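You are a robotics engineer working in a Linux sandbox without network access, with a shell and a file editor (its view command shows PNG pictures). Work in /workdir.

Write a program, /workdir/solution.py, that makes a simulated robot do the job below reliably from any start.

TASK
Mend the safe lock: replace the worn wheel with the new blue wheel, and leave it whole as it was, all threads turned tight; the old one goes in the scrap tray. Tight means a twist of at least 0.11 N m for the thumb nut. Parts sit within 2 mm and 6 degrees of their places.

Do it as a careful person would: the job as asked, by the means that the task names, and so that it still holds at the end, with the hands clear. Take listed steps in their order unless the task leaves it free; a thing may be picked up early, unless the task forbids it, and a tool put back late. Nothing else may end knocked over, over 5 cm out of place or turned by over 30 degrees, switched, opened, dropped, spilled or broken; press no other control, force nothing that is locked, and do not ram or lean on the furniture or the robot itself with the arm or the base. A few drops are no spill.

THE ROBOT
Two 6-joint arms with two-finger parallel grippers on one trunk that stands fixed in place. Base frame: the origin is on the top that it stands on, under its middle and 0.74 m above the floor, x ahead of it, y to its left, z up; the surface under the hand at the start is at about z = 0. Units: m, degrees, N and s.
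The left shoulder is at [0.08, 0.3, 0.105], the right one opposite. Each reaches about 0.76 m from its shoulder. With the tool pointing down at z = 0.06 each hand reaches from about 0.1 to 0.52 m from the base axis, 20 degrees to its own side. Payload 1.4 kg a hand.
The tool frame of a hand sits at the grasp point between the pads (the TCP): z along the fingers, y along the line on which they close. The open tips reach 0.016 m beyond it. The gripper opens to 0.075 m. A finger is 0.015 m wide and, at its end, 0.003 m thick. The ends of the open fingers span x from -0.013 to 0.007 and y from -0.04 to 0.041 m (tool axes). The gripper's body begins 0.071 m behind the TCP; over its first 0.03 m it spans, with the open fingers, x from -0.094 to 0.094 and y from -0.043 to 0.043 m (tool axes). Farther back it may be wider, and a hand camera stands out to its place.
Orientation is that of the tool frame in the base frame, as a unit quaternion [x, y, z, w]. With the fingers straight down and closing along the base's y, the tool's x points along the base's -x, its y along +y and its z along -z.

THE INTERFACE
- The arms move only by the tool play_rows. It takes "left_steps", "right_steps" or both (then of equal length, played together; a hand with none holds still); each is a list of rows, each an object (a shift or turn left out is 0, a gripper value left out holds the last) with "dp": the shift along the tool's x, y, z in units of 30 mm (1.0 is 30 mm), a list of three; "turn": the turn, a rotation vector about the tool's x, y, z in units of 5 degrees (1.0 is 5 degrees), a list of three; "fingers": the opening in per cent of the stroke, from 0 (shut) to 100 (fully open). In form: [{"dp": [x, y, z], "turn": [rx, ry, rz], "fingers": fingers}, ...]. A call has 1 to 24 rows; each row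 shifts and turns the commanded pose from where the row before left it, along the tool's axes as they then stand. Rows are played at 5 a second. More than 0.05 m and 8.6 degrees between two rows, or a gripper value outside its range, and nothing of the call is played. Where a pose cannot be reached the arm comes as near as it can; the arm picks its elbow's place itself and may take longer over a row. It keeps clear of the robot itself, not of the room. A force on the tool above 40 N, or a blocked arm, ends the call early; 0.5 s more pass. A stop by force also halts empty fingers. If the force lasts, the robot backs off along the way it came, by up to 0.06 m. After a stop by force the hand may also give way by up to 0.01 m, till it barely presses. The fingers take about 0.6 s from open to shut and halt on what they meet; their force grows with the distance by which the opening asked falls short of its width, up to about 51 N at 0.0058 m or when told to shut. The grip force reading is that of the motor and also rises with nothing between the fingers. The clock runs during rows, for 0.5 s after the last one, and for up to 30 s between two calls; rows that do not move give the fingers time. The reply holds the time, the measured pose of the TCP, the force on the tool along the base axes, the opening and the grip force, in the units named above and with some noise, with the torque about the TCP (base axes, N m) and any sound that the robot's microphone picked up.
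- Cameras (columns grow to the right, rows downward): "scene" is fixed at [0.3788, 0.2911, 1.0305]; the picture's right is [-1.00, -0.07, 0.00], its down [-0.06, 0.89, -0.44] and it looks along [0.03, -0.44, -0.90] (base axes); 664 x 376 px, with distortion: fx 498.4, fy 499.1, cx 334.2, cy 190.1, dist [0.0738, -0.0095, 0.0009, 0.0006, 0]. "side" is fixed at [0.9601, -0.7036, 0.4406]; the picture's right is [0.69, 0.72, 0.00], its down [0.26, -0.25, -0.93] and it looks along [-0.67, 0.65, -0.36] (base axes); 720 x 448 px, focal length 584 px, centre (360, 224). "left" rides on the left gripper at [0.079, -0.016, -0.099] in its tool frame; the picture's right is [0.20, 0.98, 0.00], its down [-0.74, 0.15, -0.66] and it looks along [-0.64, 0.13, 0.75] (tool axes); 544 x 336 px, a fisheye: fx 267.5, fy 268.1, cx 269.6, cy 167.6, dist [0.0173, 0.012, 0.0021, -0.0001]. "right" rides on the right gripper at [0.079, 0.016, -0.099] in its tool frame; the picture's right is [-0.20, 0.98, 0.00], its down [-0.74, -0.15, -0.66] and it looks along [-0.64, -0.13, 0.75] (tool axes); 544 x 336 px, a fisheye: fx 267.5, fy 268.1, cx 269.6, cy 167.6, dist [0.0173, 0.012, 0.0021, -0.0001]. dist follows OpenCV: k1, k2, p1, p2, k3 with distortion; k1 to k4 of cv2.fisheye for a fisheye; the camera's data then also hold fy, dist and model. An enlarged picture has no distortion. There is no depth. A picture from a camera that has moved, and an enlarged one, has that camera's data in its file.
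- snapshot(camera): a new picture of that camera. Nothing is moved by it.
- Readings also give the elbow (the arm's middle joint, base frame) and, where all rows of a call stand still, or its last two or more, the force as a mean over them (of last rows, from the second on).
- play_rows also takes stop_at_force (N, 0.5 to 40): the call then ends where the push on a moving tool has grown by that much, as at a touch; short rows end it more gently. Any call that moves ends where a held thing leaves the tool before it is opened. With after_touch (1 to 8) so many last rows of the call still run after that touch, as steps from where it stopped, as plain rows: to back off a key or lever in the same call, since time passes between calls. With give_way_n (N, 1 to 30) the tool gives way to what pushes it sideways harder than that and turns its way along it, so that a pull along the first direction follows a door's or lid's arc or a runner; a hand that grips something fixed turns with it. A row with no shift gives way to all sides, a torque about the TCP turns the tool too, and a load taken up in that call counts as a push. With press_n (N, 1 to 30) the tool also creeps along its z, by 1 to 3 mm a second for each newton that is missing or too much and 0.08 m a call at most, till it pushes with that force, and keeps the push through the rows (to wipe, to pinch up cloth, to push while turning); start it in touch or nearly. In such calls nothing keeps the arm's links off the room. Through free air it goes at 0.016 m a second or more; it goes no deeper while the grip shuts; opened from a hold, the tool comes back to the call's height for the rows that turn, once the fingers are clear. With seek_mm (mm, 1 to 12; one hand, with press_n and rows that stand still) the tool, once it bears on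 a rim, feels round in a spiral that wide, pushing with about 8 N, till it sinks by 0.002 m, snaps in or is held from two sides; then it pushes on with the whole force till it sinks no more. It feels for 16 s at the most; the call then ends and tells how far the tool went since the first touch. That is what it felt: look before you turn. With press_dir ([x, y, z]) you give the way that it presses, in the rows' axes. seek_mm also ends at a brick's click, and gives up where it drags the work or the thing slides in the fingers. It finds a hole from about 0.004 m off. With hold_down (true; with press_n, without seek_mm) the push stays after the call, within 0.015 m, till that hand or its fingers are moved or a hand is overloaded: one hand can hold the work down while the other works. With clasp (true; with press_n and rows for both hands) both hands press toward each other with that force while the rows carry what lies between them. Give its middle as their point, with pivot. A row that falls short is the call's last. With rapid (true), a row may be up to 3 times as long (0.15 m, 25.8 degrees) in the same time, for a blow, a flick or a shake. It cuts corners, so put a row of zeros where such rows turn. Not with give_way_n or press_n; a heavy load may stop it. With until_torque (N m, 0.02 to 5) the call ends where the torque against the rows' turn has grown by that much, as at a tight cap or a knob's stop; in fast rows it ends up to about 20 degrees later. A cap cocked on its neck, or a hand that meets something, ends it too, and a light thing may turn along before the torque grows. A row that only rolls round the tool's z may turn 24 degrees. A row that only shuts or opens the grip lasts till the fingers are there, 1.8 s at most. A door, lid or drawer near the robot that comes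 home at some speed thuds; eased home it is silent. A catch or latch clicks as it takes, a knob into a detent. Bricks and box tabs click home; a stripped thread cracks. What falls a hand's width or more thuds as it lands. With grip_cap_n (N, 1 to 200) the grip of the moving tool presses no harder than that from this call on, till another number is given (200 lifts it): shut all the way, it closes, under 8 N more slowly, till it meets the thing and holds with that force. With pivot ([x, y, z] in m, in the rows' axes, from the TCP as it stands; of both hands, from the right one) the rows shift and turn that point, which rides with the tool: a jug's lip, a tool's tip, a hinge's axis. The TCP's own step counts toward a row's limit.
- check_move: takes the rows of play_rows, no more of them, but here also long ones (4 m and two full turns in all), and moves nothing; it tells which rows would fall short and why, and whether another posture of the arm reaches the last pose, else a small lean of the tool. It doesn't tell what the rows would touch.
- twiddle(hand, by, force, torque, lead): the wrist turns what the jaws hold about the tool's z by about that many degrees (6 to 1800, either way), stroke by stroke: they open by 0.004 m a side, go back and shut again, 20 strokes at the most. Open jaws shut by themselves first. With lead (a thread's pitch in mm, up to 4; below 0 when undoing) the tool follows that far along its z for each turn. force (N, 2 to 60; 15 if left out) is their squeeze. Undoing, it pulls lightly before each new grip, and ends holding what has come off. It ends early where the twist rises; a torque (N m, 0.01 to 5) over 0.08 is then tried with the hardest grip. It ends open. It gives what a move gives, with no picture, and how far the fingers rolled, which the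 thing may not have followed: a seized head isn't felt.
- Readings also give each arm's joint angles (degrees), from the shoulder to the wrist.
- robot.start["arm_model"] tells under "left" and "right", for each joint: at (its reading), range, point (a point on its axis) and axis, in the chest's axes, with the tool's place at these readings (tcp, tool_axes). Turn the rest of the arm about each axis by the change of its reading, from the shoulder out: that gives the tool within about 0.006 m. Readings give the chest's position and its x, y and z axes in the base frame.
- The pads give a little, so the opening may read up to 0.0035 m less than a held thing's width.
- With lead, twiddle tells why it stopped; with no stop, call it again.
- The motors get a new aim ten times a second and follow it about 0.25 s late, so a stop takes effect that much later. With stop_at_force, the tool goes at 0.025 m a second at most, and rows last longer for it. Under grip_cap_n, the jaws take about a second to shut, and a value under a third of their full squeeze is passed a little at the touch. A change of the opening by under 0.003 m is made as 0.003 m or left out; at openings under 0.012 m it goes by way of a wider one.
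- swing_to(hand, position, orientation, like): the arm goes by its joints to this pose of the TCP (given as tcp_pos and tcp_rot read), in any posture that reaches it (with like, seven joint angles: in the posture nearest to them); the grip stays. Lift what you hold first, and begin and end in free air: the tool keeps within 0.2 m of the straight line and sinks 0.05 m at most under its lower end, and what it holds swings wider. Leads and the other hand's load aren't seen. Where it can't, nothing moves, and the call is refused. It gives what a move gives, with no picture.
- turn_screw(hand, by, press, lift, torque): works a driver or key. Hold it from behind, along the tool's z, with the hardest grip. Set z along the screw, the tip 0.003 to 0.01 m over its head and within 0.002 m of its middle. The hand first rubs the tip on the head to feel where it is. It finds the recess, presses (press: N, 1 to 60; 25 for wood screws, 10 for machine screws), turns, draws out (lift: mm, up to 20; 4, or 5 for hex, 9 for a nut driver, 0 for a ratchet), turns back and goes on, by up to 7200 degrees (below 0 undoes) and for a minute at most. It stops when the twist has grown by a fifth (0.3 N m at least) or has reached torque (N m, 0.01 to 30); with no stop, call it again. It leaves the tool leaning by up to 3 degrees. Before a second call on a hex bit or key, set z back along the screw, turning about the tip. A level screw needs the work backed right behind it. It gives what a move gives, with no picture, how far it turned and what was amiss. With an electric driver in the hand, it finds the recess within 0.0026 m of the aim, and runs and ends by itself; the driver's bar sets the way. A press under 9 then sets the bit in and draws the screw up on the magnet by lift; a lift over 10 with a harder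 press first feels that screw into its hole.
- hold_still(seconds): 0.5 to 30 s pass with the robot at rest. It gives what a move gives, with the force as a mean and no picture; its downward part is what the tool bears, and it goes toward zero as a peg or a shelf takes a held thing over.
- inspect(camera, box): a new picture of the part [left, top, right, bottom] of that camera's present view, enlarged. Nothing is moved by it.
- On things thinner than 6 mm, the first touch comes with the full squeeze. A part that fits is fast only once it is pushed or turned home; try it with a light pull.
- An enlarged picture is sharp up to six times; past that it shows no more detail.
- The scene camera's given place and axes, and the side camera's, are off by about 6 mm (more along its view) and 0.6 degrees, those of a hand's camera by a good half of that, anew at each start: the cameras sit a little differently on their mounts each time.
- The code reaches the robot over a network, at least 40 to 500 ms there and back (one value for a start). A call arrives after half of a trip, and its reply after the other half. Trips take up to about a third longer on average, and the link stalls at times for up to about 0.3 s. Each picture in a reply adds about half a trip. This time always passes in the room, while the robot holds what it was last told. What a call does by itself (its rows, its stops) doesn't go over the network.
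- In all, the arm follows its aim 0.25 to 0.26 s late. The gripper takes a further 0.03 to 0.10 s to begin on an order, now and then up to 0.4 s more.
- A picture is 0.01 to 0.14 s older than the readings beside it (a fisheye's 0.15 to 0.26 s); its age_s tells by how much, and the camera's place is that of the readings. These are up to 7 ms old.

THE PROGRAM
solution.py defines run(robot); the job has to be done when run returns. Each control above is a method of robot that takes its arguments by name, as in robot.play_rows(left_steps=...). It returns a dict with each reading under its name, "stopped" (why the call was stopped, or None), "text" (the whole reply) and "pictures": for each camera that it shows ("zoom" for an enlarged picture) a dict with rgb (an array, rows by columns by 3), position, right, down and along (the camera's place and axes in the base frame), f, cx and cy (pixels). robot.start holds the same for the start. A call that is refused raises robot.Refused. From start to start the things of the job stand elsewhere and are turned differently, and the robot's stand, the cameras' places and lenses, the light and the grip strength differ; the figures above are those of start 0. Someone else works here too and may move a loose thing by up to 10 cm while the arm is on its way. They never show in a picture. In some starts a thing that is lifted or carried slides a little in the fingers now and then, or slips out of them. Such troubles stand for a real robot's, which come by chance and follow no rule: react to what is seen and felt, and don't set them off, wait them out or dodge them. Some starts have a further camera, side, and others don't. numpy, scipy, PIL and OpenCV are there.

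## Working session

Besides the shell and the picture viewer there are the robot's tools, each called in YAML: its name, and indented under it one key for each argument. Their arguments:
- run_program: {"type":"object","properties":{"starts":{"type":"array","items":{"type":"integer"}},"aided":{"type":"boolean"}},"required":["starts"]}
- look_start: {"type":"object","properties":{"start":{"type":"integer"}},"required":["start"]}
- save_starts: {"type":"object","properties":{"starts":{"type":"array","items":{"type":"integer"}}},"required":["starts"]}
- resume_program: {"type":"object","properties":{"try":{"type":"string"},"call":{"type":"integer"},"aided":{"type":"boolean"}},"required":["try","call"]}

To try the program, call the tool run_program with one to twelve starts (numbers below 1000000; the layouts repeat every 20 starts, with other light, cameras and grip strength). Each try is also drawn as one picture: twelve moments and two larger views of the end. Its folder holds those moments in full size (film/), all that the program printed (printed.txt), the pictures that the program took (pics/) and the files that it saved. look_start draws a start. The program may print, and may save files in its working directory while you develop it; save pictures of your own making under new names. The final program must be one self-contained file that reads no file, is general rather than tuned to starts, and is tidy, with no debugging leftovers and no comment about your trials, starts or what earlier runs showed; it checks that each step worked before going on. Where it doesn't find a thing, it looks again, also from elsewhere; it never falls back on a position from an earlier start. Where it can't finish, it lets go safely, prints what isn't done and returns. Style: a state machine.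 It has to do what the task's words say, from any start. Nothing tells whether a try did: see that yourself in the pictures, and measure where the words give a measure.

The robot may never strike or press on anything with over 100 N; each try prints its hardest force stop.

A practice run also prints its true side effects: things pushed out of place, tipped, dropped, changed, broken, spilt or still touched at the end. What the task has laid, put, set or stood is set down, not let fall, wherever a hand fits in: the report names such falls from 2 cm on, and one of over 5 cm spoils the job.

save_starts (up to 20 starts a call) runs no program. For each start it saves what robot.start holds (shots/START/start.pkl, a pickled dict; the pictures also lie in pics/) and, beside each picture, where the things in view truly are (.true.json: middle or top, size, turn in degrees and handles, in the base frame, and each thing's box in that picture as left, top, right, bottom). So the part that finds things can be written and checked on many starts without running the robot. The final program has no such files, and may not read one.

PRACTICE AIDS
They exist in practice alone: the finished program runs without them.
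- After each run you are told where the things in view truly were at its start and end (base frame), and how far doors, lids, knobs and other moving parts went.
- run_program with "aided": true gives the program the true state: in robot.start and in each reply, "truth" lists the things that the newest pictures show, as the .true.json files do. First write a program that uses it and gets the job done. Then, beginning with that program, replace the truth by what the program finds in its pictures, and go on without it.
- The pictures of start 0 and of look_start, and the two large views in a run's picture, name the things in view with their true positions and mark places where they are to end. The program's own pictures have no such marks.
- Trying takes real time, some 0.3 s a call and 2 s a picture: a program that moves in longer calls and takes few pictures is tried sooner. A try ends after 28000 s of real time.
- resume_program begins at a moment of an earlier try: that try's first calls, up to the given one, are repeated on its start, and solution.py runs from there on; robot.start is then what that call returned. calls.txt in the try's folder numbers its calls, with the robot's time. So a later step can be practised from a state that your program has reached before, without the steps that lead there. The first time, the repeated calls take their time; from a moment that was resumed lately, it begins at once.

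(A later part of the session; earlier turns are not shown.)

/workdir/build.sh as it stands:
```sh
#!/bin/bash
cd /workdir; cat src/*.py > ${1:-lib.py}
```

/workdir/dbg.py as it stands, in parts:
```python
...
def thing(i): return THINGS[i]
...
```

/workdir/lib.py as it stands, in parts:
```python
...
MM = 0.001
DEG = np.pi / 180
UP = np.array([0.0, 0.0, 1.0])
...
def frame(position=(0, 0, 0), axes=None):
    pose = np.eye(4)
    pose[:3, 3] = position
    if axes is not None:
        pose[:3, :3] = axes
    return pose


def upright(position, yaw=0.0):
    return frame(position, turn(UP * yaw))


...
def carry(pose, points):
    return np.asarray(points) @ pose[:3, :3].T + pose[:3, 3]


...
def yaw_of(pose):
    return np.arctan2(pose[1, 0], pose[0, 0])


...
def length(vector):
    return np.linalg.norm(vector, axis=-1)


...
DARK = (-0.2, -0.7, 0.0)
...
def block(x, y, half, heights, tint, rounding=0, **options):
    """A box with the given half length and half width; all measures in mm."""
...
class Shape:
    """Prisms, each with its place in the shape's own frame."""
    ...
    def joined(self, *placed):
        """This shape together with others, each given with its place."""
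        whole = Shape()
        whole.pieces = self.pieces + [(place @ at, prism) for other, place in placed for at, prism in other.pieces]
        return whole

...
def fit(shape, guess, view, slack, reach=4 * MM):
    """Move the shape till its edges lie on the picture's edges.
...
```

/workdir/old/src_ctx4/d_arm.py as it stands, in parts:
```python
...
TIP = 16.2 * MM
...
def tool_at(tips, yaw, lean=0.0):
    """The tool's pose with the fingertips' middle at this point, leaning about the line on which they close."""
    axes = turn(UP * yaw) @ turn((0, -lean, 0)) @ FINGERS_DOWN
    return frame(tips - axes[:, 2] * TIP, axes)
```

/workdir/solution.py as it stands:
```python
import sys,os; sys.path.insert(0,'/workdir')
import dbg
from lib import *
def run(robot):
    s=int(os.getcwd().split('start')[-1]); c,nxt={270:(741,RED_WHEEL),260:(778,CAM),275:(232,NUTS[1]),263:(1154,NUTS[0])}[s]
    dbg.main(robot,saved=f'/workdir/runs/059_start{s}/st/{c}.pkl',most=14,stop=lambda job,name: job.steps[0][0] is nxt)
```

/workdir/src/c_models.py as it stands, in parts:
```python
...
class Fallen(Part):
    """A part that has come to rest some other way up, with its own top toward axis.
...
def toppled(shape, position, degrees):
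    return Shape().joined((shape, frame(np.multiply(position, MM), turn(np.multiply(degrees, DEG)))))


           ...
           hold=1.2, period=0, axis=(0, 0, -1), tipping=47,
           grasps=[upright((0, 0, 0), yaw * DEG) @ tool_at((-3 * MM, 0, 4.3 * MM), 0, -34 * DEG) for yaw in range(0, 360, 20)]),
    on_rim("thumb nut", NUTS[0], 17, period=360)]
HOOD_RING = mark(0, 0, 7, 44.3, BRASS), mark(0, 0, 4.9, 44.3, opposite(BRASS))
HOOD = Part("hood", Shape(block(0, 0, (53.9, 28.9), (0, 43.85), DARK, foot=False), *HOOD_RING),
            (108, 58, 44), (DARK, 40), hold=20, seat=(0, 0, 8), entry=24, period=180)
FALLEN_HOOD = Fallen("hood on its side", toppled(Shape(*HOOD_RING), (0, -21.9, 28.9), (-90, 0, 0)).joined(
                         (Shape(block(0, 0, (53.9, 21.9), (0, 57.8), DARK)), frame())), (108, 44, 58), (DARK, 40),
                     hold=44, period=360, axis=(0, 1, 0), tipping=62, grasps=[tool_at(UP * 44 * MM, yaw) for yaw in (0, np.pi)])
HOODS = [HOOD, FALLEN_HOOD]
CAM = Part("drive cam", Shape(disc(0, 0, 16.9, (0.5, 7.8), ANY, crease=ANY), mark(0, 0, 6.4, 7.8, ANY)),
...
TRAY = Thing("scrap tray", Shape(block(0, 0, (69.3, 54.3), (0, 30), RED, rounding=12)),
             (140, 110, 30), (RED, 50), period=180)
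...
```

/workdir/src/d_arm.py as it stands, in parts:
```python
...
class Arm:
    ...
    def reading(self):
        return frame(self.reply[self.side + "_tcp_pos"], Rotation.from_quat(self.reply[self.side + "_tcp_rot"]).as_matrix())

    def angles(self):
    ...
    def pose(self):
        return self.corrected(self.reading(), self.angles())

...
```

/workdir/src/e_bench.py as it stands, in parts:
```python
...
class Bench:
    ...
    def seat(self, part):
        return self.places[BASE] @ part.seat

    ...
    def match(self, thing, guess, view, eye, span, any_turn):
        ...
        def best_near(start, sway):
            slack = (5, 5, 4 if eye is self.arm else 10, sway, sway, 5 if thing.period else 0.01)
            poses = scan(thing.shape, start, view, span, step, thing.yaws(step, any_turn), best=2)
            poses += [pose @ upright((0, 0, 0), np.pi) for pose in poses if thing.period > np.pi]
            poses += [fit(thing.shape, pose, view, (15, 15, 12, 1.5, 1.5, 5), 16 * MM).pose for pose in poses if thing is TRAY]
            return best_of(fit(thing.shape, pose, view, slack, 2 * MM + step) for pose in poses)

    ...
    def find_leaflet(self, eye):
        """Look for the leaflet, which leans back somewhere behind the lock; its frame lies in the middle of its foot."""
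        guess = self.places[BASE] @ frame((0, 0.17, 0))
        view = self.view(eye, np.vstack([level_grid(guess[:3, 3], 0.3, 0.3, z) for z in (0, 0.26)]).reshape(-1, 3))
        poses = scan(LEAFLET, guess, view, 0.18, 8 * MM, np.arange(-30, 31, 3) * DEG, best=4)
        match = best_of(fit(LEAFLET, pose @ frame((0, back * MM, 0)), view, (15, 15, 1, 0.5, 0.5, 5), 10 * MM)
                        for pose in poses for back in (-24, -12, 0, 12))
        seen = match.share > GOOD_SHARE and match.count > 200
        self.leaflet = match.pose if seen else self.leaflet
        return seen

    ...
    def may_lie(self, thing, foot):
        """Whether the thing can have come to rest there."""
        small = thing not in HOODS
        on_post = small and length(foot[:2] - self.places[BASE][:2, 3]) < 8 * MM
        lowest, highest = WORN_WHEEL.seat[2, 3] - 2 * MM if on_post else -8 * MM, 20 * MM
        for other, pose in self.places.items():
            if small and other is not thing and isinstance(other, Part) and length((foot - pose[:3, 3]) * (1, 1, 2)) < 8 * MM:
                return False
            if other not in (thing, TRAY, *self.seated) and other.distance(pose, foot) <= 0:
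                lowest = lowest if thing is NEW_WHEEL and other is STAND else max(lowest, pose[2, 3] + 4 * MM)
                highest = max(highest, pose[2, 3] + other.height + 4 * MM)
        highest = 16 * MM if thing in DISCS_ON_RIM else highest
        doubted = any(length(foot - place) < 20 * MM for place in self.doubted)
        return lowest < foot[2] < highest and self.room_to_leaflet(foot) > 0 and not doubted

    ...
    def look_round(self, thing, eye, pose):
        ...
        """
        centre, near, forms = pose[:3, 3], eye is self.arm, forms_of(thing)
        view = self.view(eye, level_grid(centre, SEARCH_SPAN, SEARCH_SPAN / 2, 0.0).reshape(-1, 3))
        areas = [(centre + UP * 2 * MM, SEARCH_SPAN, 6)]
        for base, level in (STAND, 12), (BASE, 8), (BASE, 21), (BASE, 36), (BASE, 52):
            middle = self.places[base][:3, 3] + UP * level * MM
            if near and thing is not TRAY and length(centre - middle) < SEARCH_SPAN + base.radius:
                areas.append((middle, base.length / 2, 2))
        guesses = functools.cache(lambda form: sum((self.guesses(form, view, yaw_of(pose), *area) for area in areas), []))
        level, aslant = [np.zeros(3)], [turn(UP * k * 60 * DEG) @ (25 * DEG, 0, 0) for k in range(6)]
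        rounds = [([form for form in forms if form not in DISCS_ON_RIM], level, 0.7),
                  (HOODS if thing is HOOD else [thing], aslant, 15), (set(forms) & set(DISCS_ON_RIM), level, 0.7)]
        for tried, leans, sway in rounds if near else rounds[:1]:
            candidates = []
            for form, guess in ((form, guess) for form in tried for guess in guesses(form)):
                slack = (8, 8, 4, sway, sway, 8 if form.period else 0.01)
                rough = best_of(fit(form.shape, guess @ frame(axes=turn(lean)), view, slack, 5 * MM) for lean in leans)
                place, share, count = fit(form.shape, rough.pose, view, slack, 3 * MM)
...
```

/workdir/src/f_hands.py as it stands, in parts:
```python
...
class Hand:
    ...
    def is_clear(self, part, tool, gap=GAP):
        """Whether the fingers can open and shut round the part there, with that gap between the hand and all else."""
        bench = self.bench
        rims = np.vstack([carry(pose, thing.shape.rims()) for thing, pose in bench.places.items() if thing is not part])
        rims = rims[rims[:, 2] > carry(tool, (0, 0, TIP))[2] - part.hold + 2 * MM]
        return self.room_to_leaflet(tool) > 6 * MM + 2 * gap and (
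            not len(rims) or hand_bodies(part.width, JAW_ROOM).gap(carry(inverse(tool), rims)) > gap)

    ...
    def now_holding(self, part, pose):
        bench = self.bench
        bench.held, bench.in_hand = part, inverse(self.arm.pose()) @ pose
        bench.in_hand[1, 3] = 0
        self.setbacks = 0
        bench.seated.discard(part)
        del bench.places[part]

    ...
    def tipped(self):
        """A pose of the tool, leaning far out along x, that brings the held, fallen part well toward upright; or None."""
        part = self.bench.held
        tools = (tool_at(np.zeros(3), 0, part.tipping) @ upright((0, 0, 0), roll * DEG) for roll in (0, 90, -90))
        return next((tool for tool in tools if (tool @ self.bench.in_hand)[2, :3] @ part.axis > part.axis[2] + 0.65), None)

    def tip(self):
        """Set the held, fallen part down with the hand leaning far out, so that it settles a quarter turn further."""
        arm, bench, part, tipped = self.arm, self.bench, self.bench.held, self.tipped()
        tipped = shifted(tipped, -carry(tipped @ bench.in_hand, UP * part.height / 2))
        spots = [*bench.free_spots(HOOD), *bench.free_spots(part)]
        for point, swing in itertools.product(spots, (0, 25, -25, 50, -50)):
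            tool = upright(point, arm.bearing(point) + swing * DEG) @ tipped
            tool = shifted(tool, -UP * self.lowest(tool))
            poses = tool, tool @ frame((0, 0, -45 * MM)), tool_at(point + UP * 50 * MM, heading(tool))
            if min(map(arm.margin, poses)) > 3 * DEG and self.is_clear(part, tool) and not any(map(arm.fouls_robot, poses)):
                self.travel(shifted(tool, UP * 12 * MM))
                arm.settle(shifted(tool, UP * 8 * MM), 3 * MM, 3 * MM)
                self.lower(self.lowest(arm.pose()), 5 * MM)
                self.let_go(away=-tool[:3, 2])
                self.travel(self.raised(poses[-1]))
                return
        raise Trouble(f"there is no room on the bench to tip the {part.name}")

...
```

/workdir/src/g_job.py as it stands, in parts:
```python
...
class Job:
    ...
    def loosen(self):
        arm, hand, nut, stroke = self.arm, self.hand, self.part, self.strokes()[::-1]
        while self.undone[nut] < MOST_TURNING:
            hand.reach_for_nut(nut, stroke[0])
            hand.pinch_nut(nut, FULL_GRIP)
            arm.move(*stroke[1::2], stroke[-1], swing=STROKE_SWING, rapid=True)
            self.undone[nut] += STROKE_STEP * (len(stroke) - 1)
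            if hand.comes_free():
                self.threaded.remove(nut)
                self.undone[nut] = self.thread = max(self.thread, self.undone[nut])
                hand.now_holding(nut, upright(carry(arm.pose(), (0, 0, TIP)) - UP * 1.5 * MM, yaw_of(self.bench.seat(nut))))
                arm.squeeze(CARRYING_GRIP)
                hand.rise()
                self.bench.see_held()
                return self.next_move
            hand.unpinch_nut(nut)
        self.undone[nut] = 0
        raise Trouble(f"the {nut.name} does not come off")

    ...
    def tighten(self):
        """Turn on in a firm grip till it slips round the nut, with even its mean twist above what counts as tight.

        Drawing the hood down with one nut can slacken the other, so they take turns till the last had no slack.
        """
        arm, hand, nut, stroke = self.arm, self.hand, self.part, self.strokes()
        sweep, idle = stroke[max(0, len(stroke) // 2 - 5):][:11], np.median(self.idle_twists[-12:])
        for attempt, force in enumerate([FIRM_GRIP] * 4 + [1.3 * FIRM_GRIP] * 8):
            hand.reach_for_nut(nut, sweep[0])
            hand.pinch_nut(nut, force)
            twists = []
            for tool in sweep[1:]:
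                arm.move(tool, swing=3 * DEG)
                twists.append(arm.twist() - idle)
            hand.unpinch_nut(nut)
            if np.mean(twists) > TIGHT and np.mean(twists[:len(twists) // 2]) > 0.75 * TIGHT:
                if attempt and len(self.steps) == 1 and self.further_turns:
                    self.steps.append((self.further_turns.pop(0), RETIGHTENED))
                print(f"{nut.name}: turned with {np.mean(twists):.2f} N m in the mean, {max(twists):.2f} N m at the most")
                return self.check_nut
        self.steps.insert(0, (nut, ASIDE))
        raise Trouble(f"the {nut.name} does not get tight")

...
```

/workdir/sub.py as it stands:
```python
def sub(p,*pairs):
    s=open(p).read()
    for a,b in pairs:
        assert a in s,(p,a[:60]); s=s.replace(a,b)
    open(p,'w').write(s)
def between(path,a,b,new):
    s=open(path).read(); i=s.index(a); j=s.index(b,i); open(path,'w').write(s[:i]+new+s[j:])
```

```bash
cd /workdir; sed -n 1,80p runs/062_start270/log.txt | cut -c1-190 | grep -v "False" | head -60; echo ...; sed -n 189,202p runs/062_start270/log.txt | cut -c1-190; sed -n 257,266p runs/062_start270/log.txt | cut -c1-190; sed -n 319,325p runs/062_start270/log.txt | cut -c1-190;  sed -n 384,397p runs/062_start270/log.txt | cut -c1-190
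```

```text
[find_part spacer] t=1026 call=742 cpu=1
    see spacer Arm True 0.78/76x4  [291.1  84.1  45.5] y-88.1 t8 d [-0.   0.5  0.9] <wheel  [300.  80.  19.] y-90.0 t0> <wheel  [282. 128.  21.] y-157.0 t90> #748
TROUBLE: the spacer lay elsewhere than expected (call 748)
[recover spacer] t=1027 call=748 cpu=3
[approach spacer] t=1033 call=751 cpu=3
    see spacer Arm True 0.81/79x4  [290.   83.9  46.9] y-88.1 t8 d [-1.1 -0.2  1.4] <wheel  [300.  80.  19.] y-90.0 t0> <wheel  [282. 128.  21.] y-157.0 t90> #757
[pick spacer] t=1037 call=757 cpu=3
    see spacer Arm True 0.76/67x4  [291.5  81.8  40.9] y-88.1 t0 d [ 1.5 -2.1 -6.1] <wheel  [300.  80.  19.] y-90.0 t0> #760
TROUBLE: the spacer is turned otherwise than thought (call 760)
[recover spacer] t=1040 call=760 cpu=4
[approach spacer] t=1043 call=763 cpu=4
    see spacer Arm True 0.63/49  [291.7  81.6  39.9] y-88.1 t0 d [ 0.2 -0.2 -1. ] <wheel  [300.  80.  19.] y-90.0 t0> <wheel  [282. 128.  21.] y-157.0 t90> #768
[pick spacer] t=1047 call=768 cpu=4
[find_part spacer] t=1050 call=771 cpu=4
    see its  rim Arm True 1.00/74x4  [274.7 124.9   8.9] y-66.5 t0 d [-0.2 -0.  -0.6] <wheel  [282. 128.  21.] y-157.0 t90> #790
TROUBLE: the spacer on its rim lay elsewhere than expected (call 790)
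[recover spacer on its rim] t=1064 call=790 cpu=18
[approach spacer on its rim] t=1075 call=793 cpu=18
    see its  rim Arm True 1.00/74x4  [274.9 122.1   8.1] y-66.1 t0 d [ 0.2 -2.8 -0.8] <wheel  [282. 128.  21.] y-157.0 t90> #799
[pick spacer on its rim] t=1080 call=799 cpu=18
    see its  rim Arm True 0.99/73x4  [274.6 121.3   7.6] y-65.9 t0 d [-0.2 -0.7 -0.5] <wheel  [300.  80.  19.] y-90.0 t0> <wheel  [282. 128.  21.] y-157.0 t90> #804
    grip 55.9 24.1 tips [274.8 121.   19.5] h -66 tilt 40 F [-0.4, 1.0, -0.5]
    held 0.87/39x31  [-1.5  0.2  1.6 -0.  -0.7 -0. ] #810
[lay_aside spacer on its rim] t=1095 call=810 cpu=19
    held 0.91/41  [-0.9  0.3  1.9  0.  -1.5  0. ] #818
    lower [9.9 6. ] short -1.4 at [214.6 -35.9  -1.3] F [-0.1, 0.5, 2.5]
TROUBLE: the spacer on its rim is not where it was laid (call 824)
[recover spacer on its rim] t=1111 call=824 cpu=19
[approach spacer on its rim] t=1115 call=827 cpu=19
[find_part spacer on its rim] t=1120 call=833 cpu=19
    see spacer Arm True 0.81/79x4  [222.  -34.8  13.2] y-148.9 t42 d [-2.2  0.3  2.8] <wheel  [229. -27.  13.] y120.0 t90> #846
TROUBLE: the spacer lay elsewhere than expected (call 846)
[recover spacer] t=1138 call=846 cpu=31
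[approach spacer] t=1144 call=849 cpu=31
[find_part spacer] t=1152 call=861 cpu=31
    see spacer Arm True 0.75/46  [289.2  74.8  47.8] y-148.9 t0 d [ 0.1 -0.2 -1.1]  #871
TROUBLE: the spacer lay elsewhere than expected (call 871)
[recover spacer] t=1167 call=871 cpu=41
[approach spacer] t=1171 call=874 cpu=41
[pick spacer] t=1171 call=874 cpu=41
    lock 0.75/390x7  [ 0.   0.1 -0.2 -0.  -0.1  0. ] #880
    see spacer Arm True 0.61/46  [291.   81.2  39.1] y-148.9 t0 d [ 1.8  6.5 -8.7] <wheel  [300.  80.  19.] y-90.0 t0> #881
    grip 9.6 11.9 tips [290.   81.4  37.6] h -83 tilt 0 F [-0.9, 2.4, -0.6]
TROUBLE: the fingers missed the spacer (call 890)
[recover spacer] t=1195 call=890 cpu=42
[approach spacer] t=1198 call=893 cpu=42
[find_part spacer] t=1198 call=893 cpu=42
    see its  rim Arm True 0.91/49x4  [222.3 -29.6   1.4] y-149.8 t0 d [-4.7 -4.  -1.6] <wheel  [229. -27.  13.] y120.0 t90> #900
TROUBLE: the spacer on its rim lay elsewhere than expected (call 900)
[recover spacer on its rim] t=1199 call=900 cpu=50
[approach spacer on its rim] t=1211 call=903 cpu=50
[find_part spacer on its rim] t=1216 call=909 cpu=50
...
    see spacer Arm True 0.85/83x4  [220.1 -35.7  12.9] y-158.3 t29 d [-2.3 -0.2  2.7] <wheel  [229. -27.  13.] y120.0 t90> #1202
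TROUBLE: the spacer lay elsewhere than expected (call 1202)
[recover spacer] t=1725 call=1202 cpu=348
[approach spacer] t=1734 call=1205 cpu=348
    see spacer Arm False 0.20/20x4  [220.1 -35.7  12.9] <wheel  [229. -27.  13.] y120.0 t90> #1211
[find_part spacer] t=1741 call=1211 cpu=348
    see its  rim Arm True 1.00/34x4  [187.2 -13.6  -0.3] y141.6 t0 d [ 2.4  2.5 -0.2] <wheel  [229. -27.  13.] y120.0 t90> #1214
TROUBLE: the spacer on its rim lay elsewhere than expected (call 1214)
[recover spacer on its rim] t=1742 call=1214 cpu=357
[approach spacer on its rim] t=1754 call=1217 cpu=357
    see its  rim Arm False 0.00/0  [187.2 -13.6  -0.3] <wheel  [229. -27.  13.] y120.0 t90> #1223
[find_part spacer on its rim] t=1760 call=1223 cpu=357
    see spacer Arm False 0.53/40  [284.9  73.   35.4]  #1226
    see spacer Arm False 0.44/43  [272.   67.   53.8]  #1227
    see spacer Arm False 0.74/73x4  [218.8 -40.9  -0.3] <wheel  [229. -27.  13.] y120.0 t90> #1341
    see spacer Arm False 0.71/66x4  [305.2  84.7  44.6]  #1342
    see its  rim Arm True 0.91/67x4  [224.  -32.3  -1.8] y-149.3 t0 d [-0.7  0.6  1.9] <wheel  [229. -27.  13.] y120.0 t90> #1343
TROUBLE: the spacer on its rim lay elsewhere than expected (call 1343)
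[recover spacer on its rim] t=1932 call=1343 cpu=458
[approach spacer on its rim] t=1948 call=1346 cpu=458
    see its  rim Arm False 0.43/32  [224.  -32.3  -1.8] <wheel  [229. -27.  13.] y120.0 t90> #1352
[find_part spacer on its rim] t=1952 call=1352 cpu=458
    see spacer Arm False 0.00/0  [292.2  66.5  44.4] <wheel  [229. -27.  13.] y120.0 t90> #1355
    see spacer Arm False 0.00/0  [292.1  66.5  44.5] <wheel  [229. -27.  13.] y120.0 t90> #1356
    see spacer Arm False 0.68/62x4  [304.1  83.8  43. ]  #1463
    see spacer Arm False 0.65/64x4  [304.9  84.7  44.6]  #1464
    see its  rim Arm True 0.92/68x4  [223.9 -32.5  -1.9] y-149.2 t0 d [-1.  0.  2.] <wheel  [229. -27.  13.] y120.0 t90> #1465
TROUBLE: the spacer on its rim lay elsewhere than expected (call 1465)
[recover spacer on its rim] t=2104 call=1465 cpu=541
[approach spacer on its rim] t=2117 call=1468 cpu=541
[find_part spacer on its rim] t=2117 call=1468 cpu=541
    see spacer Arm False 0.65/64x4  [278.2  71.6  44.9]  #1583
    see spacer Arm False 0.47/46x4  [272.   64.2  60.1]  #1584
    see its  rim Arm True 0.88/65x4  [217.6 -30.9   4.5] y-150.8 t0 d [-0.1  0.1  0.2] <wheel  [229. -27.  13.] y120.0 t90> #1585
TROUBLE: the spacer on its rim lay elsewhere than expected (call 1585)
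[recover spacer on its rim] t=2268 call=1585 cpu=631
[approach spacer on its rim] t=2282 call=1588 cpu=631
    see its  rim Arm True 0.77/57x4  [222.  -35.6   3. ] y-150.4 t0 d [ 4.3 -4.7 -1.5] <wheel  [229. -27.  13.] y120.0 t90> #1595
[pick spacer on its rim] t=2291 call=1595 cpu=631
    see its  rim Arm True 0.74/55x4  [222.4 -34.9   2.1] y-150.0 t0 d [ 0.4  0.7 -0.9] <wheel  [229. -27.  13.] y120.0 t90> #1599
    grip 55.8 24.5 tips [223.5 -34.5   9.9] h -150 tilt 0 F [-0.7, 1.8, -0.4]
    held 0.98/44  [-2.1 -0.   0.2  0.   0.3  0.1] #1608
[tip spacer on its rim] t=2308 call=1608 cpu=632
TROUBLE: there is no room on the bench to tip the spacer on its rim (call 1609)
[recover spacer on its rim] t=2308 call=1609 cpu=632
```

```bash
cd /workdir; cat src/a_geometry.py src/b_vision.py; awk 'length>120 {print FILENAME": "FNR": "length}' src/*.py
```

```text
"""Mends the safe lock: the worn wheel goes in the scrap tray and the blue wheel takes its place.

One arm unscrews the two thumb nuts, lays them, the hood and the upper parts of the wheel pack on the bench,
swaps the wheel, puts everything back in reverse order and tightens the nuts. Things are found by fitting their
outlines to the cameras' pictures; the lock, which is screwed down, also serves to correct the arm's readings.
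Job, near the end of the file, is the state machine.
"""
import functools
import itertools
from collections import Counter, namedtuple

import cv2
import numpy as np
from scipy.spatial import ConvexHull
from scipy.spatial.transform import Rotation

MM = 0.001
DEG = np.pi / 180
UP = np.array([0.0, 0.0, 1.0])
FINGERS_DOWN = np.diag([-1.0, 1.0, -1.0])
TIP = 16.2 * MM
LEVEL = 4 * DEG


class Trouble(Exception):
    """A step did not work out; the text says what is amiss, the weight how much patience it uses up."""

    def __init__(self, text, weight=1):
        super().__init__(text)
        self.weight = weight


# ---------------------------------------------------------------- geometry

def turn(vector):
    return Rotation.from_rotvec(vector).as_matrix()


def turn_vector(matrix):
    return Rotation.from_matrix(matrix[:3, :3]).as_rotvec()


def frame(position=(0, 0, 0), axes=None):
    pose = np.eye(4)
    pose[:3, 3] = position
    if axes is not None:
        pose[:3, :3] = axes
    return pose


def upright(position, yaw=0.0):
    return frame(position, turn(UP * yaw))


def shifted(pose, shift):
    return frame(shift) @ pose


def inverse(pose):
    return frame(-pose[:3, :3].T @ pose[:3, 3], pose[:3, :3].T)


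def carry(pose, points):
    return np.asarray(points) @ pose[:3, :3].T + pose[:3, 3]


def difference(goal, pose):
    """Shift and turn, in the outer axes, that take pose to goal."""
    return np.r_[goal[:3, 3] - pose[:3, 3], turn_vector(goal[:3, :3] @ pose[:3, :3].T)]


def nudged(pose, step):
    return frame(pose[:3, 3] + step[:3], turn(step[3:]) @ pose[:3, :3])


def yaw_of(pose):
    return np.arctan2(pose[1, 0], pose[0, 0])


def tilt_of(pose):
    return np.arccos(min(1.0, abs(pose[2, 2])))


def wrapped(angle, period=2 * np.pi):
    return (angle + period / 2) % period - period / 2


def length(vector):
    return np.linalg.norm(vector, axis=-1)


def unit(vector):
    return vector / (length(vector)[..., None] + 1e-12)


def heading(tool):
    """The way that the hand camera looks, seen from above."""
    return np.arctan2(-tool[0, 1], tool[1, 1])


def tool_at(tips, yaw, lean=0.0):
    """The tool's pose with the fingertips' middle at this point, leaning about the line on which they close."""
    axes = turn(UP * yaw) @ turn((0, -lean, 0)) @ FINGERS_DOWN
    return frame(tips - axes[:, 2] * TIP, axes)

# ---------------------------------------------------------------- shapes

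# How a material differs from its surroundings, as weights on relative red, green and blue.
GREEN = (-2.6, 2.0, 0.6)
BRASS = (1.3, 0.3, -1.4)
GOLD = (1.0, 0.6, -1.0)
BLUE = (-1.2, 0.0, 1.2)
RED = (1.6, -1.6, 0.0)
BRIGHT = (0.2, 0.2, 0.5)
DARK = (-0.2, -0.7, 0.0)
LIT = (0.4, 0.4, 0.0)
ANY = (0.0, 0.0, 0.0)


class Prism:
    """An upright convex body, or with no height a flat mark, and the edges that it shows."""

    def __init__(self, outline, normals, heights, tint, crease=None, foot=True):
        self.outline, self.normals = outline, normals
        self.low, self.high = heights
        self.tint, self.crease, self.foot = tint, crease, foot
        every = max(1, len(outline) // 24)
        sides = np.unique(np.c_[normals, (normals * outline).sum(1)][::every].round(6), axis=0)
        lids = [[0, 0, 1, self.high], [0, 0, -1, -self.low]]
        self.walls = np.r_[np.insert(sides, 2, 0, axis=1), lids] if self.high > self.low else None

    def edges(self, eye):
        facing = ((eye[:2] - self.outline) * self.normals).sum(1) > 0
        normals = np.c_[self.normals, np.zeros(len(facing))]
        tangents = np.cross(UP, normals)
        found = []
        for level, up in (self.high, 1), (self.low, -1):
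            rim = np.c_[self.outline, np.full(len(facing), level)]
            if self.high == self.low:
                edge_on = abs(unit(eye - rim.mean(0))[2]) < 0.15
                return [] if edge_on else [(rim, tangents, -normals, self.tint)]
            if (eye[2] - level) * up > 0:
                found += [(rim[side], tangents[side], -normals[side], tint)
                          for side, tint in ((~facing, self.tint), (facing, self.crease))]
            elif self.foot or up > 0:
                found.append((rim[facing], tangents[facing], -up * UP, self.tint))
        levels = np.arange(self.low + 1.2 * MM, self.high - 0.8 * MM, 2 * MM)
        for i in np.flatnonzero(facing != np.roll(facing, 1)):
            pair = self.normals[[i - 1, i]]
            corner = np.linalg.solve(pair, (pair * self.outline[[i - 1, i]]).sum(1))
            found.append((np.c_[np.tile(corner, (len(levels), 1)), levels], UP,
                          -normals[i] - normals[i - 1], self.tint))
        return found


def disc(x, y, radius, heights, tint, **options):
    """A cylinder; all measures in mm."""
    angles = np.linspace(0, 2 * np.pi, 24 * int(np.clip(radius / 4, 1, 3)), endpoint=False)
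    normals = np.c_[np.cos(angles), np.sin(angles)]
    return Prism((normals * radius + (x, y)) * MM, normals, np.multiply(heights, MM), tint, **options)


def block(x, y, half, heights, tint, rounding=0, **options):
    """A box with the given half length and half width; all measures in mm."""
    outline, normals = [], []
    for nx, ny in (1, 0), (0, 1), (-1, 0), (0, -1):
        reach = half[abs(nx)] - max(2, rounding)
        for along in np.linspace(-reach, reach, int(reach / 1.5) + 2):
            outline.append((x + nx * half[0] - ny * along, y + ny * half[1] + nx * along))
            normals.append((nx, ny))
        centre = np.subtract(outline[-1], (nx * rounding, ny * rounding))
        for angle in np.arctan2(ny, nx) + np.arange(15, 90 if rounding else 0, 15) * DEG:
            normals.append((np.cos(angle), np.sin(angle)))
            outline.append(centre + np.multiply(normals[-1], rounding))
    return Prism(np.array(outline) * MM, np.array(normals, float), np.multiply(heights, MM), tint, **options)


class Wedge:
    """A convex body given by its corners; it only blocks the sight."""

    def __init__(self, corners):
        self.corners = np.multiply(corners, MM)
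        self.walls = np.unique(ConvexHull(self.corners).equations.round(6), axis=0) * (1, 1, 1, -1)

    def edges(self, eye):
        return []


class Line:
    """A straight edge that shows from where the camera sits; measures in mm."""

    walls = None

    def __init__(self, start, end, inward, count, tint):
        self.row = np.linspace(start, end, count) * MM, unit(np.subtract(end, start)), np.array(inward), tint

    def edges(self, eye):
        return [self.row]


def opposite(tint):
    return tuple(-weight for weight in tint)


def strength(change, tints):
    """How well a relative change of colour agrees with a tint."""
    return np.where(tints.any(-1), (change * tints).sum(-1), 0.7 * length(change))


def hidden(points, eye, walls, margin):
    """Which of the points lie behind the convex body with these walls; it never hides what lies on it."""
    gap = walls[:, 3] + np.where(walls[:, 2] > 0.99, -abs(margin), margin) - points @ walls[:, :3].T
    rate = (eye - points) @ walls[:, :3].T
    hit = gap / np.where(abs(rate) < 1e-9, 1e-9, rate)
    enter = np.where(rate <= -1e-9, hit, 0).max(1)
    leave = np.where(rate > -1e-9, hit, 1).min(1)
    return np.maximum(enter, 0) < leave


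class Shape:
    """Prisms, each with its place in the shape's own frame."""

    def __init__(self, *prisms):
        self.pieces = [(np.eye(4), prism) for prism in prisms]

    def joined(self, *placed):
        """This shape together with others, each given with its place."""
        whole = Shape()
        whole.pieces = self.pieces + [(place @ at, prism) for other, place in placed for at, prism in other.pieces]
        return whole

    def rims(self):
        """Points round the ends of its bodies."""
        return np.vstack([carry(at, np.insert(prism.outline, 2, level, axis=1))
                          for at, prism in self.pieces for level in (prism.low, prism.high)])

    def hides(self, points, eye, margin):
        covered = np.zeros(len(points), bool)
        for at, prism in self.pieces:
            if prism.walls is not None:
                back = inverse(at)
                covered |= hidden(carry(back, points), carry(back, eye), prism.walls, margin)
        return covered

    def gap(self, points):
        """About how near the nearest of the points comes; below 0 if it is inside."""
        gaps = [(carry(inverse(at), points) @ prism.walls[:, :3].T - prism.walls[:, 3]).max(1).min()
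                for at, prism in self.pieces if prism.walls is not None]
        return min(gaps)

    def edges(self, eye):
        rows = []
        for at, prism in self.pieces:
            for points, tangents, inward, tint in prism.edges(carry(inverse(at), eye)):
                if tint and len(points):
                    columns = carry(at, points), tangents @ at[:3, :3].T, inward @ at[:3, :3].T, tint
                    rows.append(np.hstack([np.broadcast_to(column, points.shape) for column in columns]))
        rows = np.vstack(rows)
        return rows[~self.hides(rows[:, :3], eye, -0.25 * MM)]


# ---------------------------------------------------------------- pictures

Match = namedtuple("Match", "pose share count")


class View:
    """An undistorted picture, where it was taken from, and what blocks its sight."""

    def __init__(self, picture, pose, blockers=()):
        self.image = picture["rgb"].astype(np.float32)
        self.f = picture["f"]
        self.centre = np.array([picture["cx"], picture["cy"]]) - 0.5
        self.size = np.array(self.image.shape[1::-1])
        self.pose, self.blockers = pose, blockers

    def project(self, points):
        local = carry(inverse(self.pose), points)
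        return local[..., :2] / np.maximum(local[..., 2:], 1e-3) * self.f + self.centre

    def inside(self, pixels, border=3):
        return ((pixels > border) & (pixels < self.size - 1 - border)).all(-1)

    def blocked(self, points, margin=1.2 * MM):
        covered = np.zeros(len(points), bool)
        for shape, pose in self.blockers:
            back = inverse(pose)
            covered |= shape.hides(carry(back, points), carry(back, self.pose[:3, 3]), margin)
        return covered

    def pixels_per_metre(self, pose):
        return self.f / max(carry(inverse(self.pose), pose[:3, 3])[2], 0.05)

    def sample(self, pixels):
        pixels = pixels.astype(np.float32)
        return cv2.remap(self.image, pixels[..., 0], pixels[..., 1], cv2.INTER_LINEAR, borderMode=cv2.BORDER_REPLICATE)

    def outline(self, shape, pose, clipped=True):
        """The shape's edges in sight: points, their pixels, normals into the shape, and tints."""
        rows = shape.edges(carry(inverse(pose), self.pose[:3, 3]))
        points = carry(pose, rows[:, :3])
        pixels = self.project(points)
        along, inward = (self.project(points + 1e-4 * rows[:, k:k + 3] @ pose[:3, :3].T) - pixels for k in (3, 6))
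        normals = unit(along)[:, ::-1] * (1, -1)
        normals *= np.where((normals * inward).sum(1) < 0, -1, 1)[:, None]
        keep = self.inside(pixels) & ~self.blocked(points) if clipped else slice(None)
        return rows[keep, :3], pixels[keep], normals[keep], rows[keep, 9:]

    def steps(self, pixels, normals, tints, reach):
        """How far along each normal the best colour step lies, and how strong it is."""
        offsets = np.arange(-reach - 4, reach + 4.01, 0.5)
        line = pixels[:, None] + offsets[None, :, None] * normals[:, None]
        across = (normals[:, ::-1] * (1, -1))[:, None]
        profile = sum(self.sample(line + k * across) for k in (-1.2, 0, 1.2)) / 3
        taps = np.arange(-3, 3.01, 0.5)
        kernel = taps * np.exp(-taps ** 2 / 2)
        windows = np.lib.stride_tricks.sliding_window_view(profile, len(taps), axis=1)
        change = windows @ (kernel / kernel[taps > 0].sum())
        offsets = offsets[6:-6]
        tinted = strength(change / (windows.mean(-1) + 8), tints[:, None])
        crisp = length(change)
        peak = (crisp[:, 1:-1] >= crisp[:, :-2]) & (crisp[:, 1:-1] > crisp[:, 2:])
        merit = np.clip(tinted[:, 1:-1], 0, 0.45) * np.exp(-(offsets[1:-1] / reach) ** 2) * peak
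        rows, best = np.arange(len(pixels)), merit.argmax(1) + 1
        before, at, after = (crisp[rows, best + k] for k in (-1, 0, 1))
        fine = 0.25 * (before - after) / np.minimum(before - 2 * at + after, -1e-6)
        return offsets[best] + np.clip(fine, -0.25, 0.25), tinted[rows, best] * (merit.max(1) > 0)

    def hits(self, shape, pose):
        """For each of the shape's edge points in sight, whether the picture has an edge there."""
        _, pixels, normals, tints = self.outline(shape, pose)
        if not len(pixels):
            return np.zeros(0, bool)
        miss, clearness = self.steps(pixels, normals, tints, 3)
        return (abs(miss) < 2) & (clearness > 0.1)


def camera_pose(picture):
    axes = np.array([picture[name] for name in ("right", "down", "along")], float).T
    return frame(picture["position"], Rotation.from_matrix(axes).as_matrix())


def fit(shape, guess, view, slack, reach=4 * MM):
    """Move the shape till its edges lie on the picture's edges.

    slack holds how far the guess may be off along and about its own axes, in mm and degrees.
    """
    trust = np.diag(1 / (np.array(slack) * np.repeat([MM, DEG], 3)) ** 2)
    pose, moves = guess, [nudged(np.eye(4), step) for step in np.eye(6) * 1e-5]
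    for narrowing in 1, 1, 0.6, 0.35, 0.2, 0.1, 0.1:
        points, pixels, normals, tints = view.outline(shape, pose)
        if not len(points):
            return Match(guess, 0.0, 0)
        scale = view.pixels_per_metre(pose)
        span = max(2.0, round(reach * narrowing * scale))
        miss, clearness = view.steps(pixels, normals, tints, span)
        slope = np.stack([((view.project(carry(pose @ move, points)) - pixels) * normals).sum(1)
                          for move in moves], 1) / 1e-5
        weight, limit = np.clip((clearness - 0.05) / 0.12, 0, 1), max(0.6, span / 4)
        drift = inverse(guess) @ pose
        drift = np.r_[drift[:3, 3], turn_vector(drift)]
        step = np.zeros(6)
        for softening in 4, 2, 1, 1, 1:
            robust = weight / (1 + ((miss - slope @ step) / (limit * softening)) ** 2) ** 2 / (limit + 0.4) ** 2
            normal = slope.T @ (slope * robust[:, None]) + trust
            step = np.linalg.solve(normal, slope.T @ (robust * miss) - trust @ drift)
        pose = pose @ nudged(np.eye(4), step)
    count = int(((abs(miss - slope @ step) < max(1.3, 0.3 * MM * scale)) & (weight > 0.3)).sum())
    return Match(pose, count / len(miss), count)


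def best_of(matches):
    return max(matches, key=lambda match: match.count * match.share)


def scan(shape, guess, view, span, step, yaws=(0.0,), best=1):
    """Slide the shape over its level round the guess; gives the poses that match the picture best."""
    blur = max(1.0, 0.7 * step * view.pixels_per_metre(guess))
    tones = cv2.GaussianBlur(np.log(view.image + 8), (0, 0), blur)
    gradient = np.stack(np.gradient(tones, axis=(1, 0)), -1) * blur * 2.5
    ticks = np.arange(-span, span + step / 2, step)
    shifts = np.array([(x, y, 0) for x in ticks for y in ticks])
    scores = []
    for yaw in yaws:
        pose = guess @ upright((0, 0, 0), yaw)
        points, _, normals, tints = view.outline(shape, pose, clipped=False)
        chosen = np.unique(np.linspace(0, len(points) - 1, 140).astype(int))
        pixels = view.project(carry(pose, points[chosen])[None] + shifts[:, None])
        column, row = np.moveaxis(np.clip(pixels.round().astype(int), 0, view.size - 1), -1, 0)
        response = strength(np.einsum("gnca,na->gnc", gradient[row, column], normals[chosen]), tints[chosen])
        scores.append((np.clip(response / 0.25, -0.5, 1) * view.inside(pixels)).mean(1))
    scores, poses = np.array(scores), []
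    for _ in range(best):
        i, j = np.unravel_index(scores.argmax(), scores.shape)
        poses.append(shifted(guess @ upright((0, 0, 0), yaws[i]), shifts[j]))
        scores[:, length(shifts - shifts[j]) < 4 * step] = -1
    return poses


def level_grid(centre, span, step, height):
    ticks = np.arange(-span, span + step / 2, step)
    return np.stack(np.broadcast_arrays(centre[0] + ticks[:, None], centre[1] + ticks, height), -1)


def patches(view, tint, radius, centre, span):
    """Places round the centre, on its level, where a patch of this tint and size stands out; the clearest first."""
    points = level_grid(centre, span, radius / 4, centre[2])
    pixels = view.project(points)
    tones = np.log(view.sample(pixels) + 8)
    change = cv2.GaussianBlur(tones, (0, 0), 2.5) - cv2.GaussianBlur(tones, (0, 0), 8)
    score = strength(change, np.array(tint)) * view.inside(pixels)
    peaks = (score == cv2.dilate(score, np.ones((13, 13)))) & (score > 0.02)
    return points[peaks][np.argsort(-score[peaks])]


def notch_turn(view, pose, part):
    """How far the part is turned from the pose, going by the notch in its rim; 0 if that does not stand out."""
    width, depth, angle = part.notch
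    floor, across = part.radius - depth, np.array([-3, -1, 1, 3]) * 0.4 * MM
    deep, wide = np.linspace(floor + 0.6 * MM, part.radius - 0.9 * MM, 7), np.linspace(-0.37, 0.37, 7) * width
    rows = [[(r, side * width / 2 + out, part.height) for r in deep] for side in (-1, 1) for out in across]
    rows += [[(floor + out, y, part.height) for y in wide] for out in across]
    turns = np.arange(-180, 180, 0.5) * DEG
    points = carry(pose, np.einsum("aij,nj->ani", turn(UP * (turns[:, None] + angle)), np.reshape(rows, (-1, 3))))
    tones = np.log(view.sample(view.project(points)) + 8).reshape(len(turns), 3, 4, 7, 3)
    jumps = length(np.diff(tones - 0.6 * tones.mean(-1, keepdims=True), axis=2))
    sides = np.sqrt(np.clip(jumps[:, :, 1] - (jumps[:, :, 0] + jumps[:, :, 2]) / 4, 0, 0.3).mean(2))
    seen = ~view.blocked(points.reshape(-1, 3), 0.5 * MM).reshape(len(turns), -1).any(1)
    scores = sum(np.roll(sides.prod(1) * seen, k) for k in (-1, 0, 1))
    best = turns[scores.argmax()]
    return best * (scores.max() > 2.5 * scores[abs(wrapped(turns - best)) > 30 * DEG].max() + 0.003)
src/c_models.py: 90: 128
src/c_models.py: 97: 128
src/d_arm.py: 94: 124
src/e_bench.py: 87: 127
src/e_bench.py: 138: 121
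src/e_bench.py: 159: 126
src/e_bench.py: 190: 122
src/f_hands.py: 241: 122
src/f_hands.py: 244: 123
src/f_hands.py: 255: 124
src/g_job.py: 193: 124
src/g_job.py: 362: 122
```

```bash
cd /workdir; cat > e25.py <<'EOF'
from sub import sub
sub('src/c_models.py',
("""           grasps=[upright((0, 0, 0), yaw * DEG) @ tool_at((-3 * MM, 0, 4.3 * MM), 0, -34 * DEG) for yaw in range(0, 360, 20)]),
""","""           grasps=[upright((0, 0, 0), yaw * DEG) @ tool_at((-3 * MM, 0, 4.3 * MM), 0, -34 * DEG)
                   for yaw in range(0, 360, 20)]),
"""),
("""FALLEN_HOOD = Fallen("hood on its side", toppled(Shape(*HOOD_RING), (0, -21.9, 28.9), (-90, 0, 0)).joined(
                         (Shape(block(0, 0, (53.9, 21.9), (0, 57.8), DARK)), frame())), (108, 44, 58), (DARK, 40),
                     hold=44, period=360, axis=(0, 1, 0), tipping=62, grasps=[tool_at(UP * 44 * MM, yaw) for yaw in (0, np.pi)])
""","""HOOD_ON_SIDE = toppled(Shape(*HOOD_RING), (0, -21.9, 28.9), (-90, 0, 0)).joined(
    (Shape(block(0, 0, (53.9, 21.9), (0, 57.8), DARK)), frame()))
FALLEN_HOOD = Fallen("hood on its side", HOOD_ON_SIDE, (108, 44, 58), (DARK, 40), hold=44, period=360,
                     axis=(0, 1, 0), tipping=62, grasps=[tool_at(UP * 44 * MM, yaw) for yaw in (0, np.pi)])
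"""))
sub('src/d_arm.py',
("""        return frame(self.reply[self.side + "_tcp_pos"], Rotation.from_quat(self.reply[self.side + "_tcp_rot"]).as_matrix())
""","""        place, rotation = (self.reply[self.side + name] for name in ("_tcp_pos", "_tcp_rot"))
        return frame(place, Rotation.from_quat(rotation).as_matrix())
"""))
sub('src/e_bench.py',
("""            poses += [fit(thing.shape, pose, view, (15, 15, 12, 1.5, 1.5, 5), 16 * MM).pose for pose in poses if thing is TRAY]
""","""            if thing is TRAY:
                poses += [fit(thing.shape, pose, view, (15, 15, 12, 1.5, 1.5, 5), 16 * MM).pose for pose in poses]
"""),
("""        \"\"\"Look for the leaflet, which leans back somewhere behind the lock; its frame lies in the middle of its foot.\"\"\"
""","""        \"\"\"Look for the leaflet, which leans back somewhere behind the lock; its frame lies midway along its foot.\"\"\"
"""),
("""            if small and other is not thing and isinstance(other, Part) and length((foot - pose[:3, 3]) * (1, 1, 2)) < 8 * MM:
                return False
""","""            same_place = length((foot - pose[:3, 3]) * (1, 1, 2)) < 8 * MM
            if small and same_place and other is not thing and isinstance(other, Part):
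                return False
"""),
("""        guesses = functools.cache(lambda form: sum((self.guesses(form, view, yaw_of(pose), *area) for area in areas), []))
""","""
        @functools.cache
        def guesses(form):
            return [guess for area in areas for guess in self.guesses(form, view, yaw_of(pose), *area)]

"""))
sub('src/f_hands.py',
("""        \"\"\"A pose of the tool, leaning far out along x, that brings the held, fallen part well toward upright; or None.\"\"\"
        part = self.bench.held
        tools = (tool_at(np.zeros(3), 0, part.tipping) @ upright((0, 0, 0), roll * DEG) for roll in (0, 90, -90))
        return next((tool for tool in tools if (tool @ self.bench.in_hand)[2, :3] @ part.axis > part.axis[2] + 0.65), None)
""","""        \"\"\"A pose of the tool, leaning far out along x, that turns the held, fallen part toward upright; or None.\"\"\"
        part, grasp = self.bench.held, self.bench.in_hand
        tools = (tool_at(np.zeros(3), 0, part.tipping) @ upright((0, 0, 0), roll * DEG) for roll in (0, 90, -90))
        return next((tool for tool in tools if (tool @ grasp)[2, :3] @ part.axis > part.axis[2] + 0.65), None)
"""),
("""            if min(map(arm.margin, poses)) > 3 * DEG and self.is_clear(part, tool) and not any(map(arm.fouls_robot, poses)):
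""","""            in_reach = min(map(arm.margin, poses)) > 3 * DEG
            if in_reach and self.is_clear(part, tool) and not any(map(arm.fouls_robot, poses)):
"""))
sub('src/g_job.py',
("""                hand.now_holding(nut, upright(carry(arm.pose(), (0, 0, TIP)) - UP * 1.5 * MM, yaw_of(self.bench.seat(nut))))
""","""                foot = carry(arm.pose(), (0, 0, TIP)) - UP * 1.5 * MM
                hand.now_holding(nut, upright(foot, yaw_of(self.bench.seat(nut))))
"""),
("""                print(f"{nut.name}: turned with {np.mean(twists):.2f} N m in the mean, {max(twists):.2f} N m at the most")
""","""                print(f"{nut.name}: turned with {np.mean(twists):.2f} N m in the mean, {max(twists):.2f} at the most")
"""))
EOF
python3 e25.py; ./build.sh; ./build.sh solution.py; awk 'length>120 {print FILENAME": "FNR": "length}' src/*.py; python3 -m pyflakes solution.py 2>&1 | head; python3 -c "import solution; print('ok')"; sed -n 100,108p solution.py
```

```text
python3.13: No module named pyflakes
ok

def tool_at(tips, yaw, lean=0.0):
    """The tool's pose with the fingertips' middle at this point, leaning about the line on which they close."""
    axes = turn(UP * yaw) @ turn((0, -lean, 0)) @ FINGERS_DOWN
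    return frame(tips - axes[:, 2] * TIP, axes)

# ---------------------------------------------------------------- shapes

# How a material differs from its surroundings, as weights on relative red, green and blue.
```

```bash
cd /workdir; sed -i '1i\\' src/b_vision.py; head -4 src/b_vision.py; ./build.sh; ./build.sh solution.py; cat > unused.py <<'EOF'
import ast,re,sys
src=open('solution.py').read(); tree=ast.parse(src)
names=set()
for n in ast.walk(tree):
    if isinstance(n,(ast.FunctionDef,ast.ClassDef)): names.add(n.name)
    elif isinstance(n,ast.Name) and isinstance(n.ctx,ast.Store): names.add(n.id)
    elif isinstance(n,ast.Attribute) and isinstance(n.ctx,ast.Store): names.add(n.attr)
    elif isinstance(n,ast.arg): names.add(n.arg)
print([k for k in names if len(re.findall(r'\b'+k+r'\b',src))<2])
for f in ast.walk(tree):
    if isinstance(f,ast.FunctionDef):
        st={n.id for n in ast.walk(f) if isinstance(n,ast.Name) and isinstance(n.ctx,ast.Store)}|{a.arg for a in f.args.args}
        ld={n.id for n in ast.walk(f) if isinstance(n,ast.Name) and isinstance(n.ctx,ast.Load)}
        u=st-ld-{'_','self'}
        if u: print(f.name,u)
EOF
python3 unused.py; cp solution.py old/solution_064.py
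```

```text
# ---------------------------------------------------------------- shapes

[]
edges {'eye'}
edges {'eye'}
```

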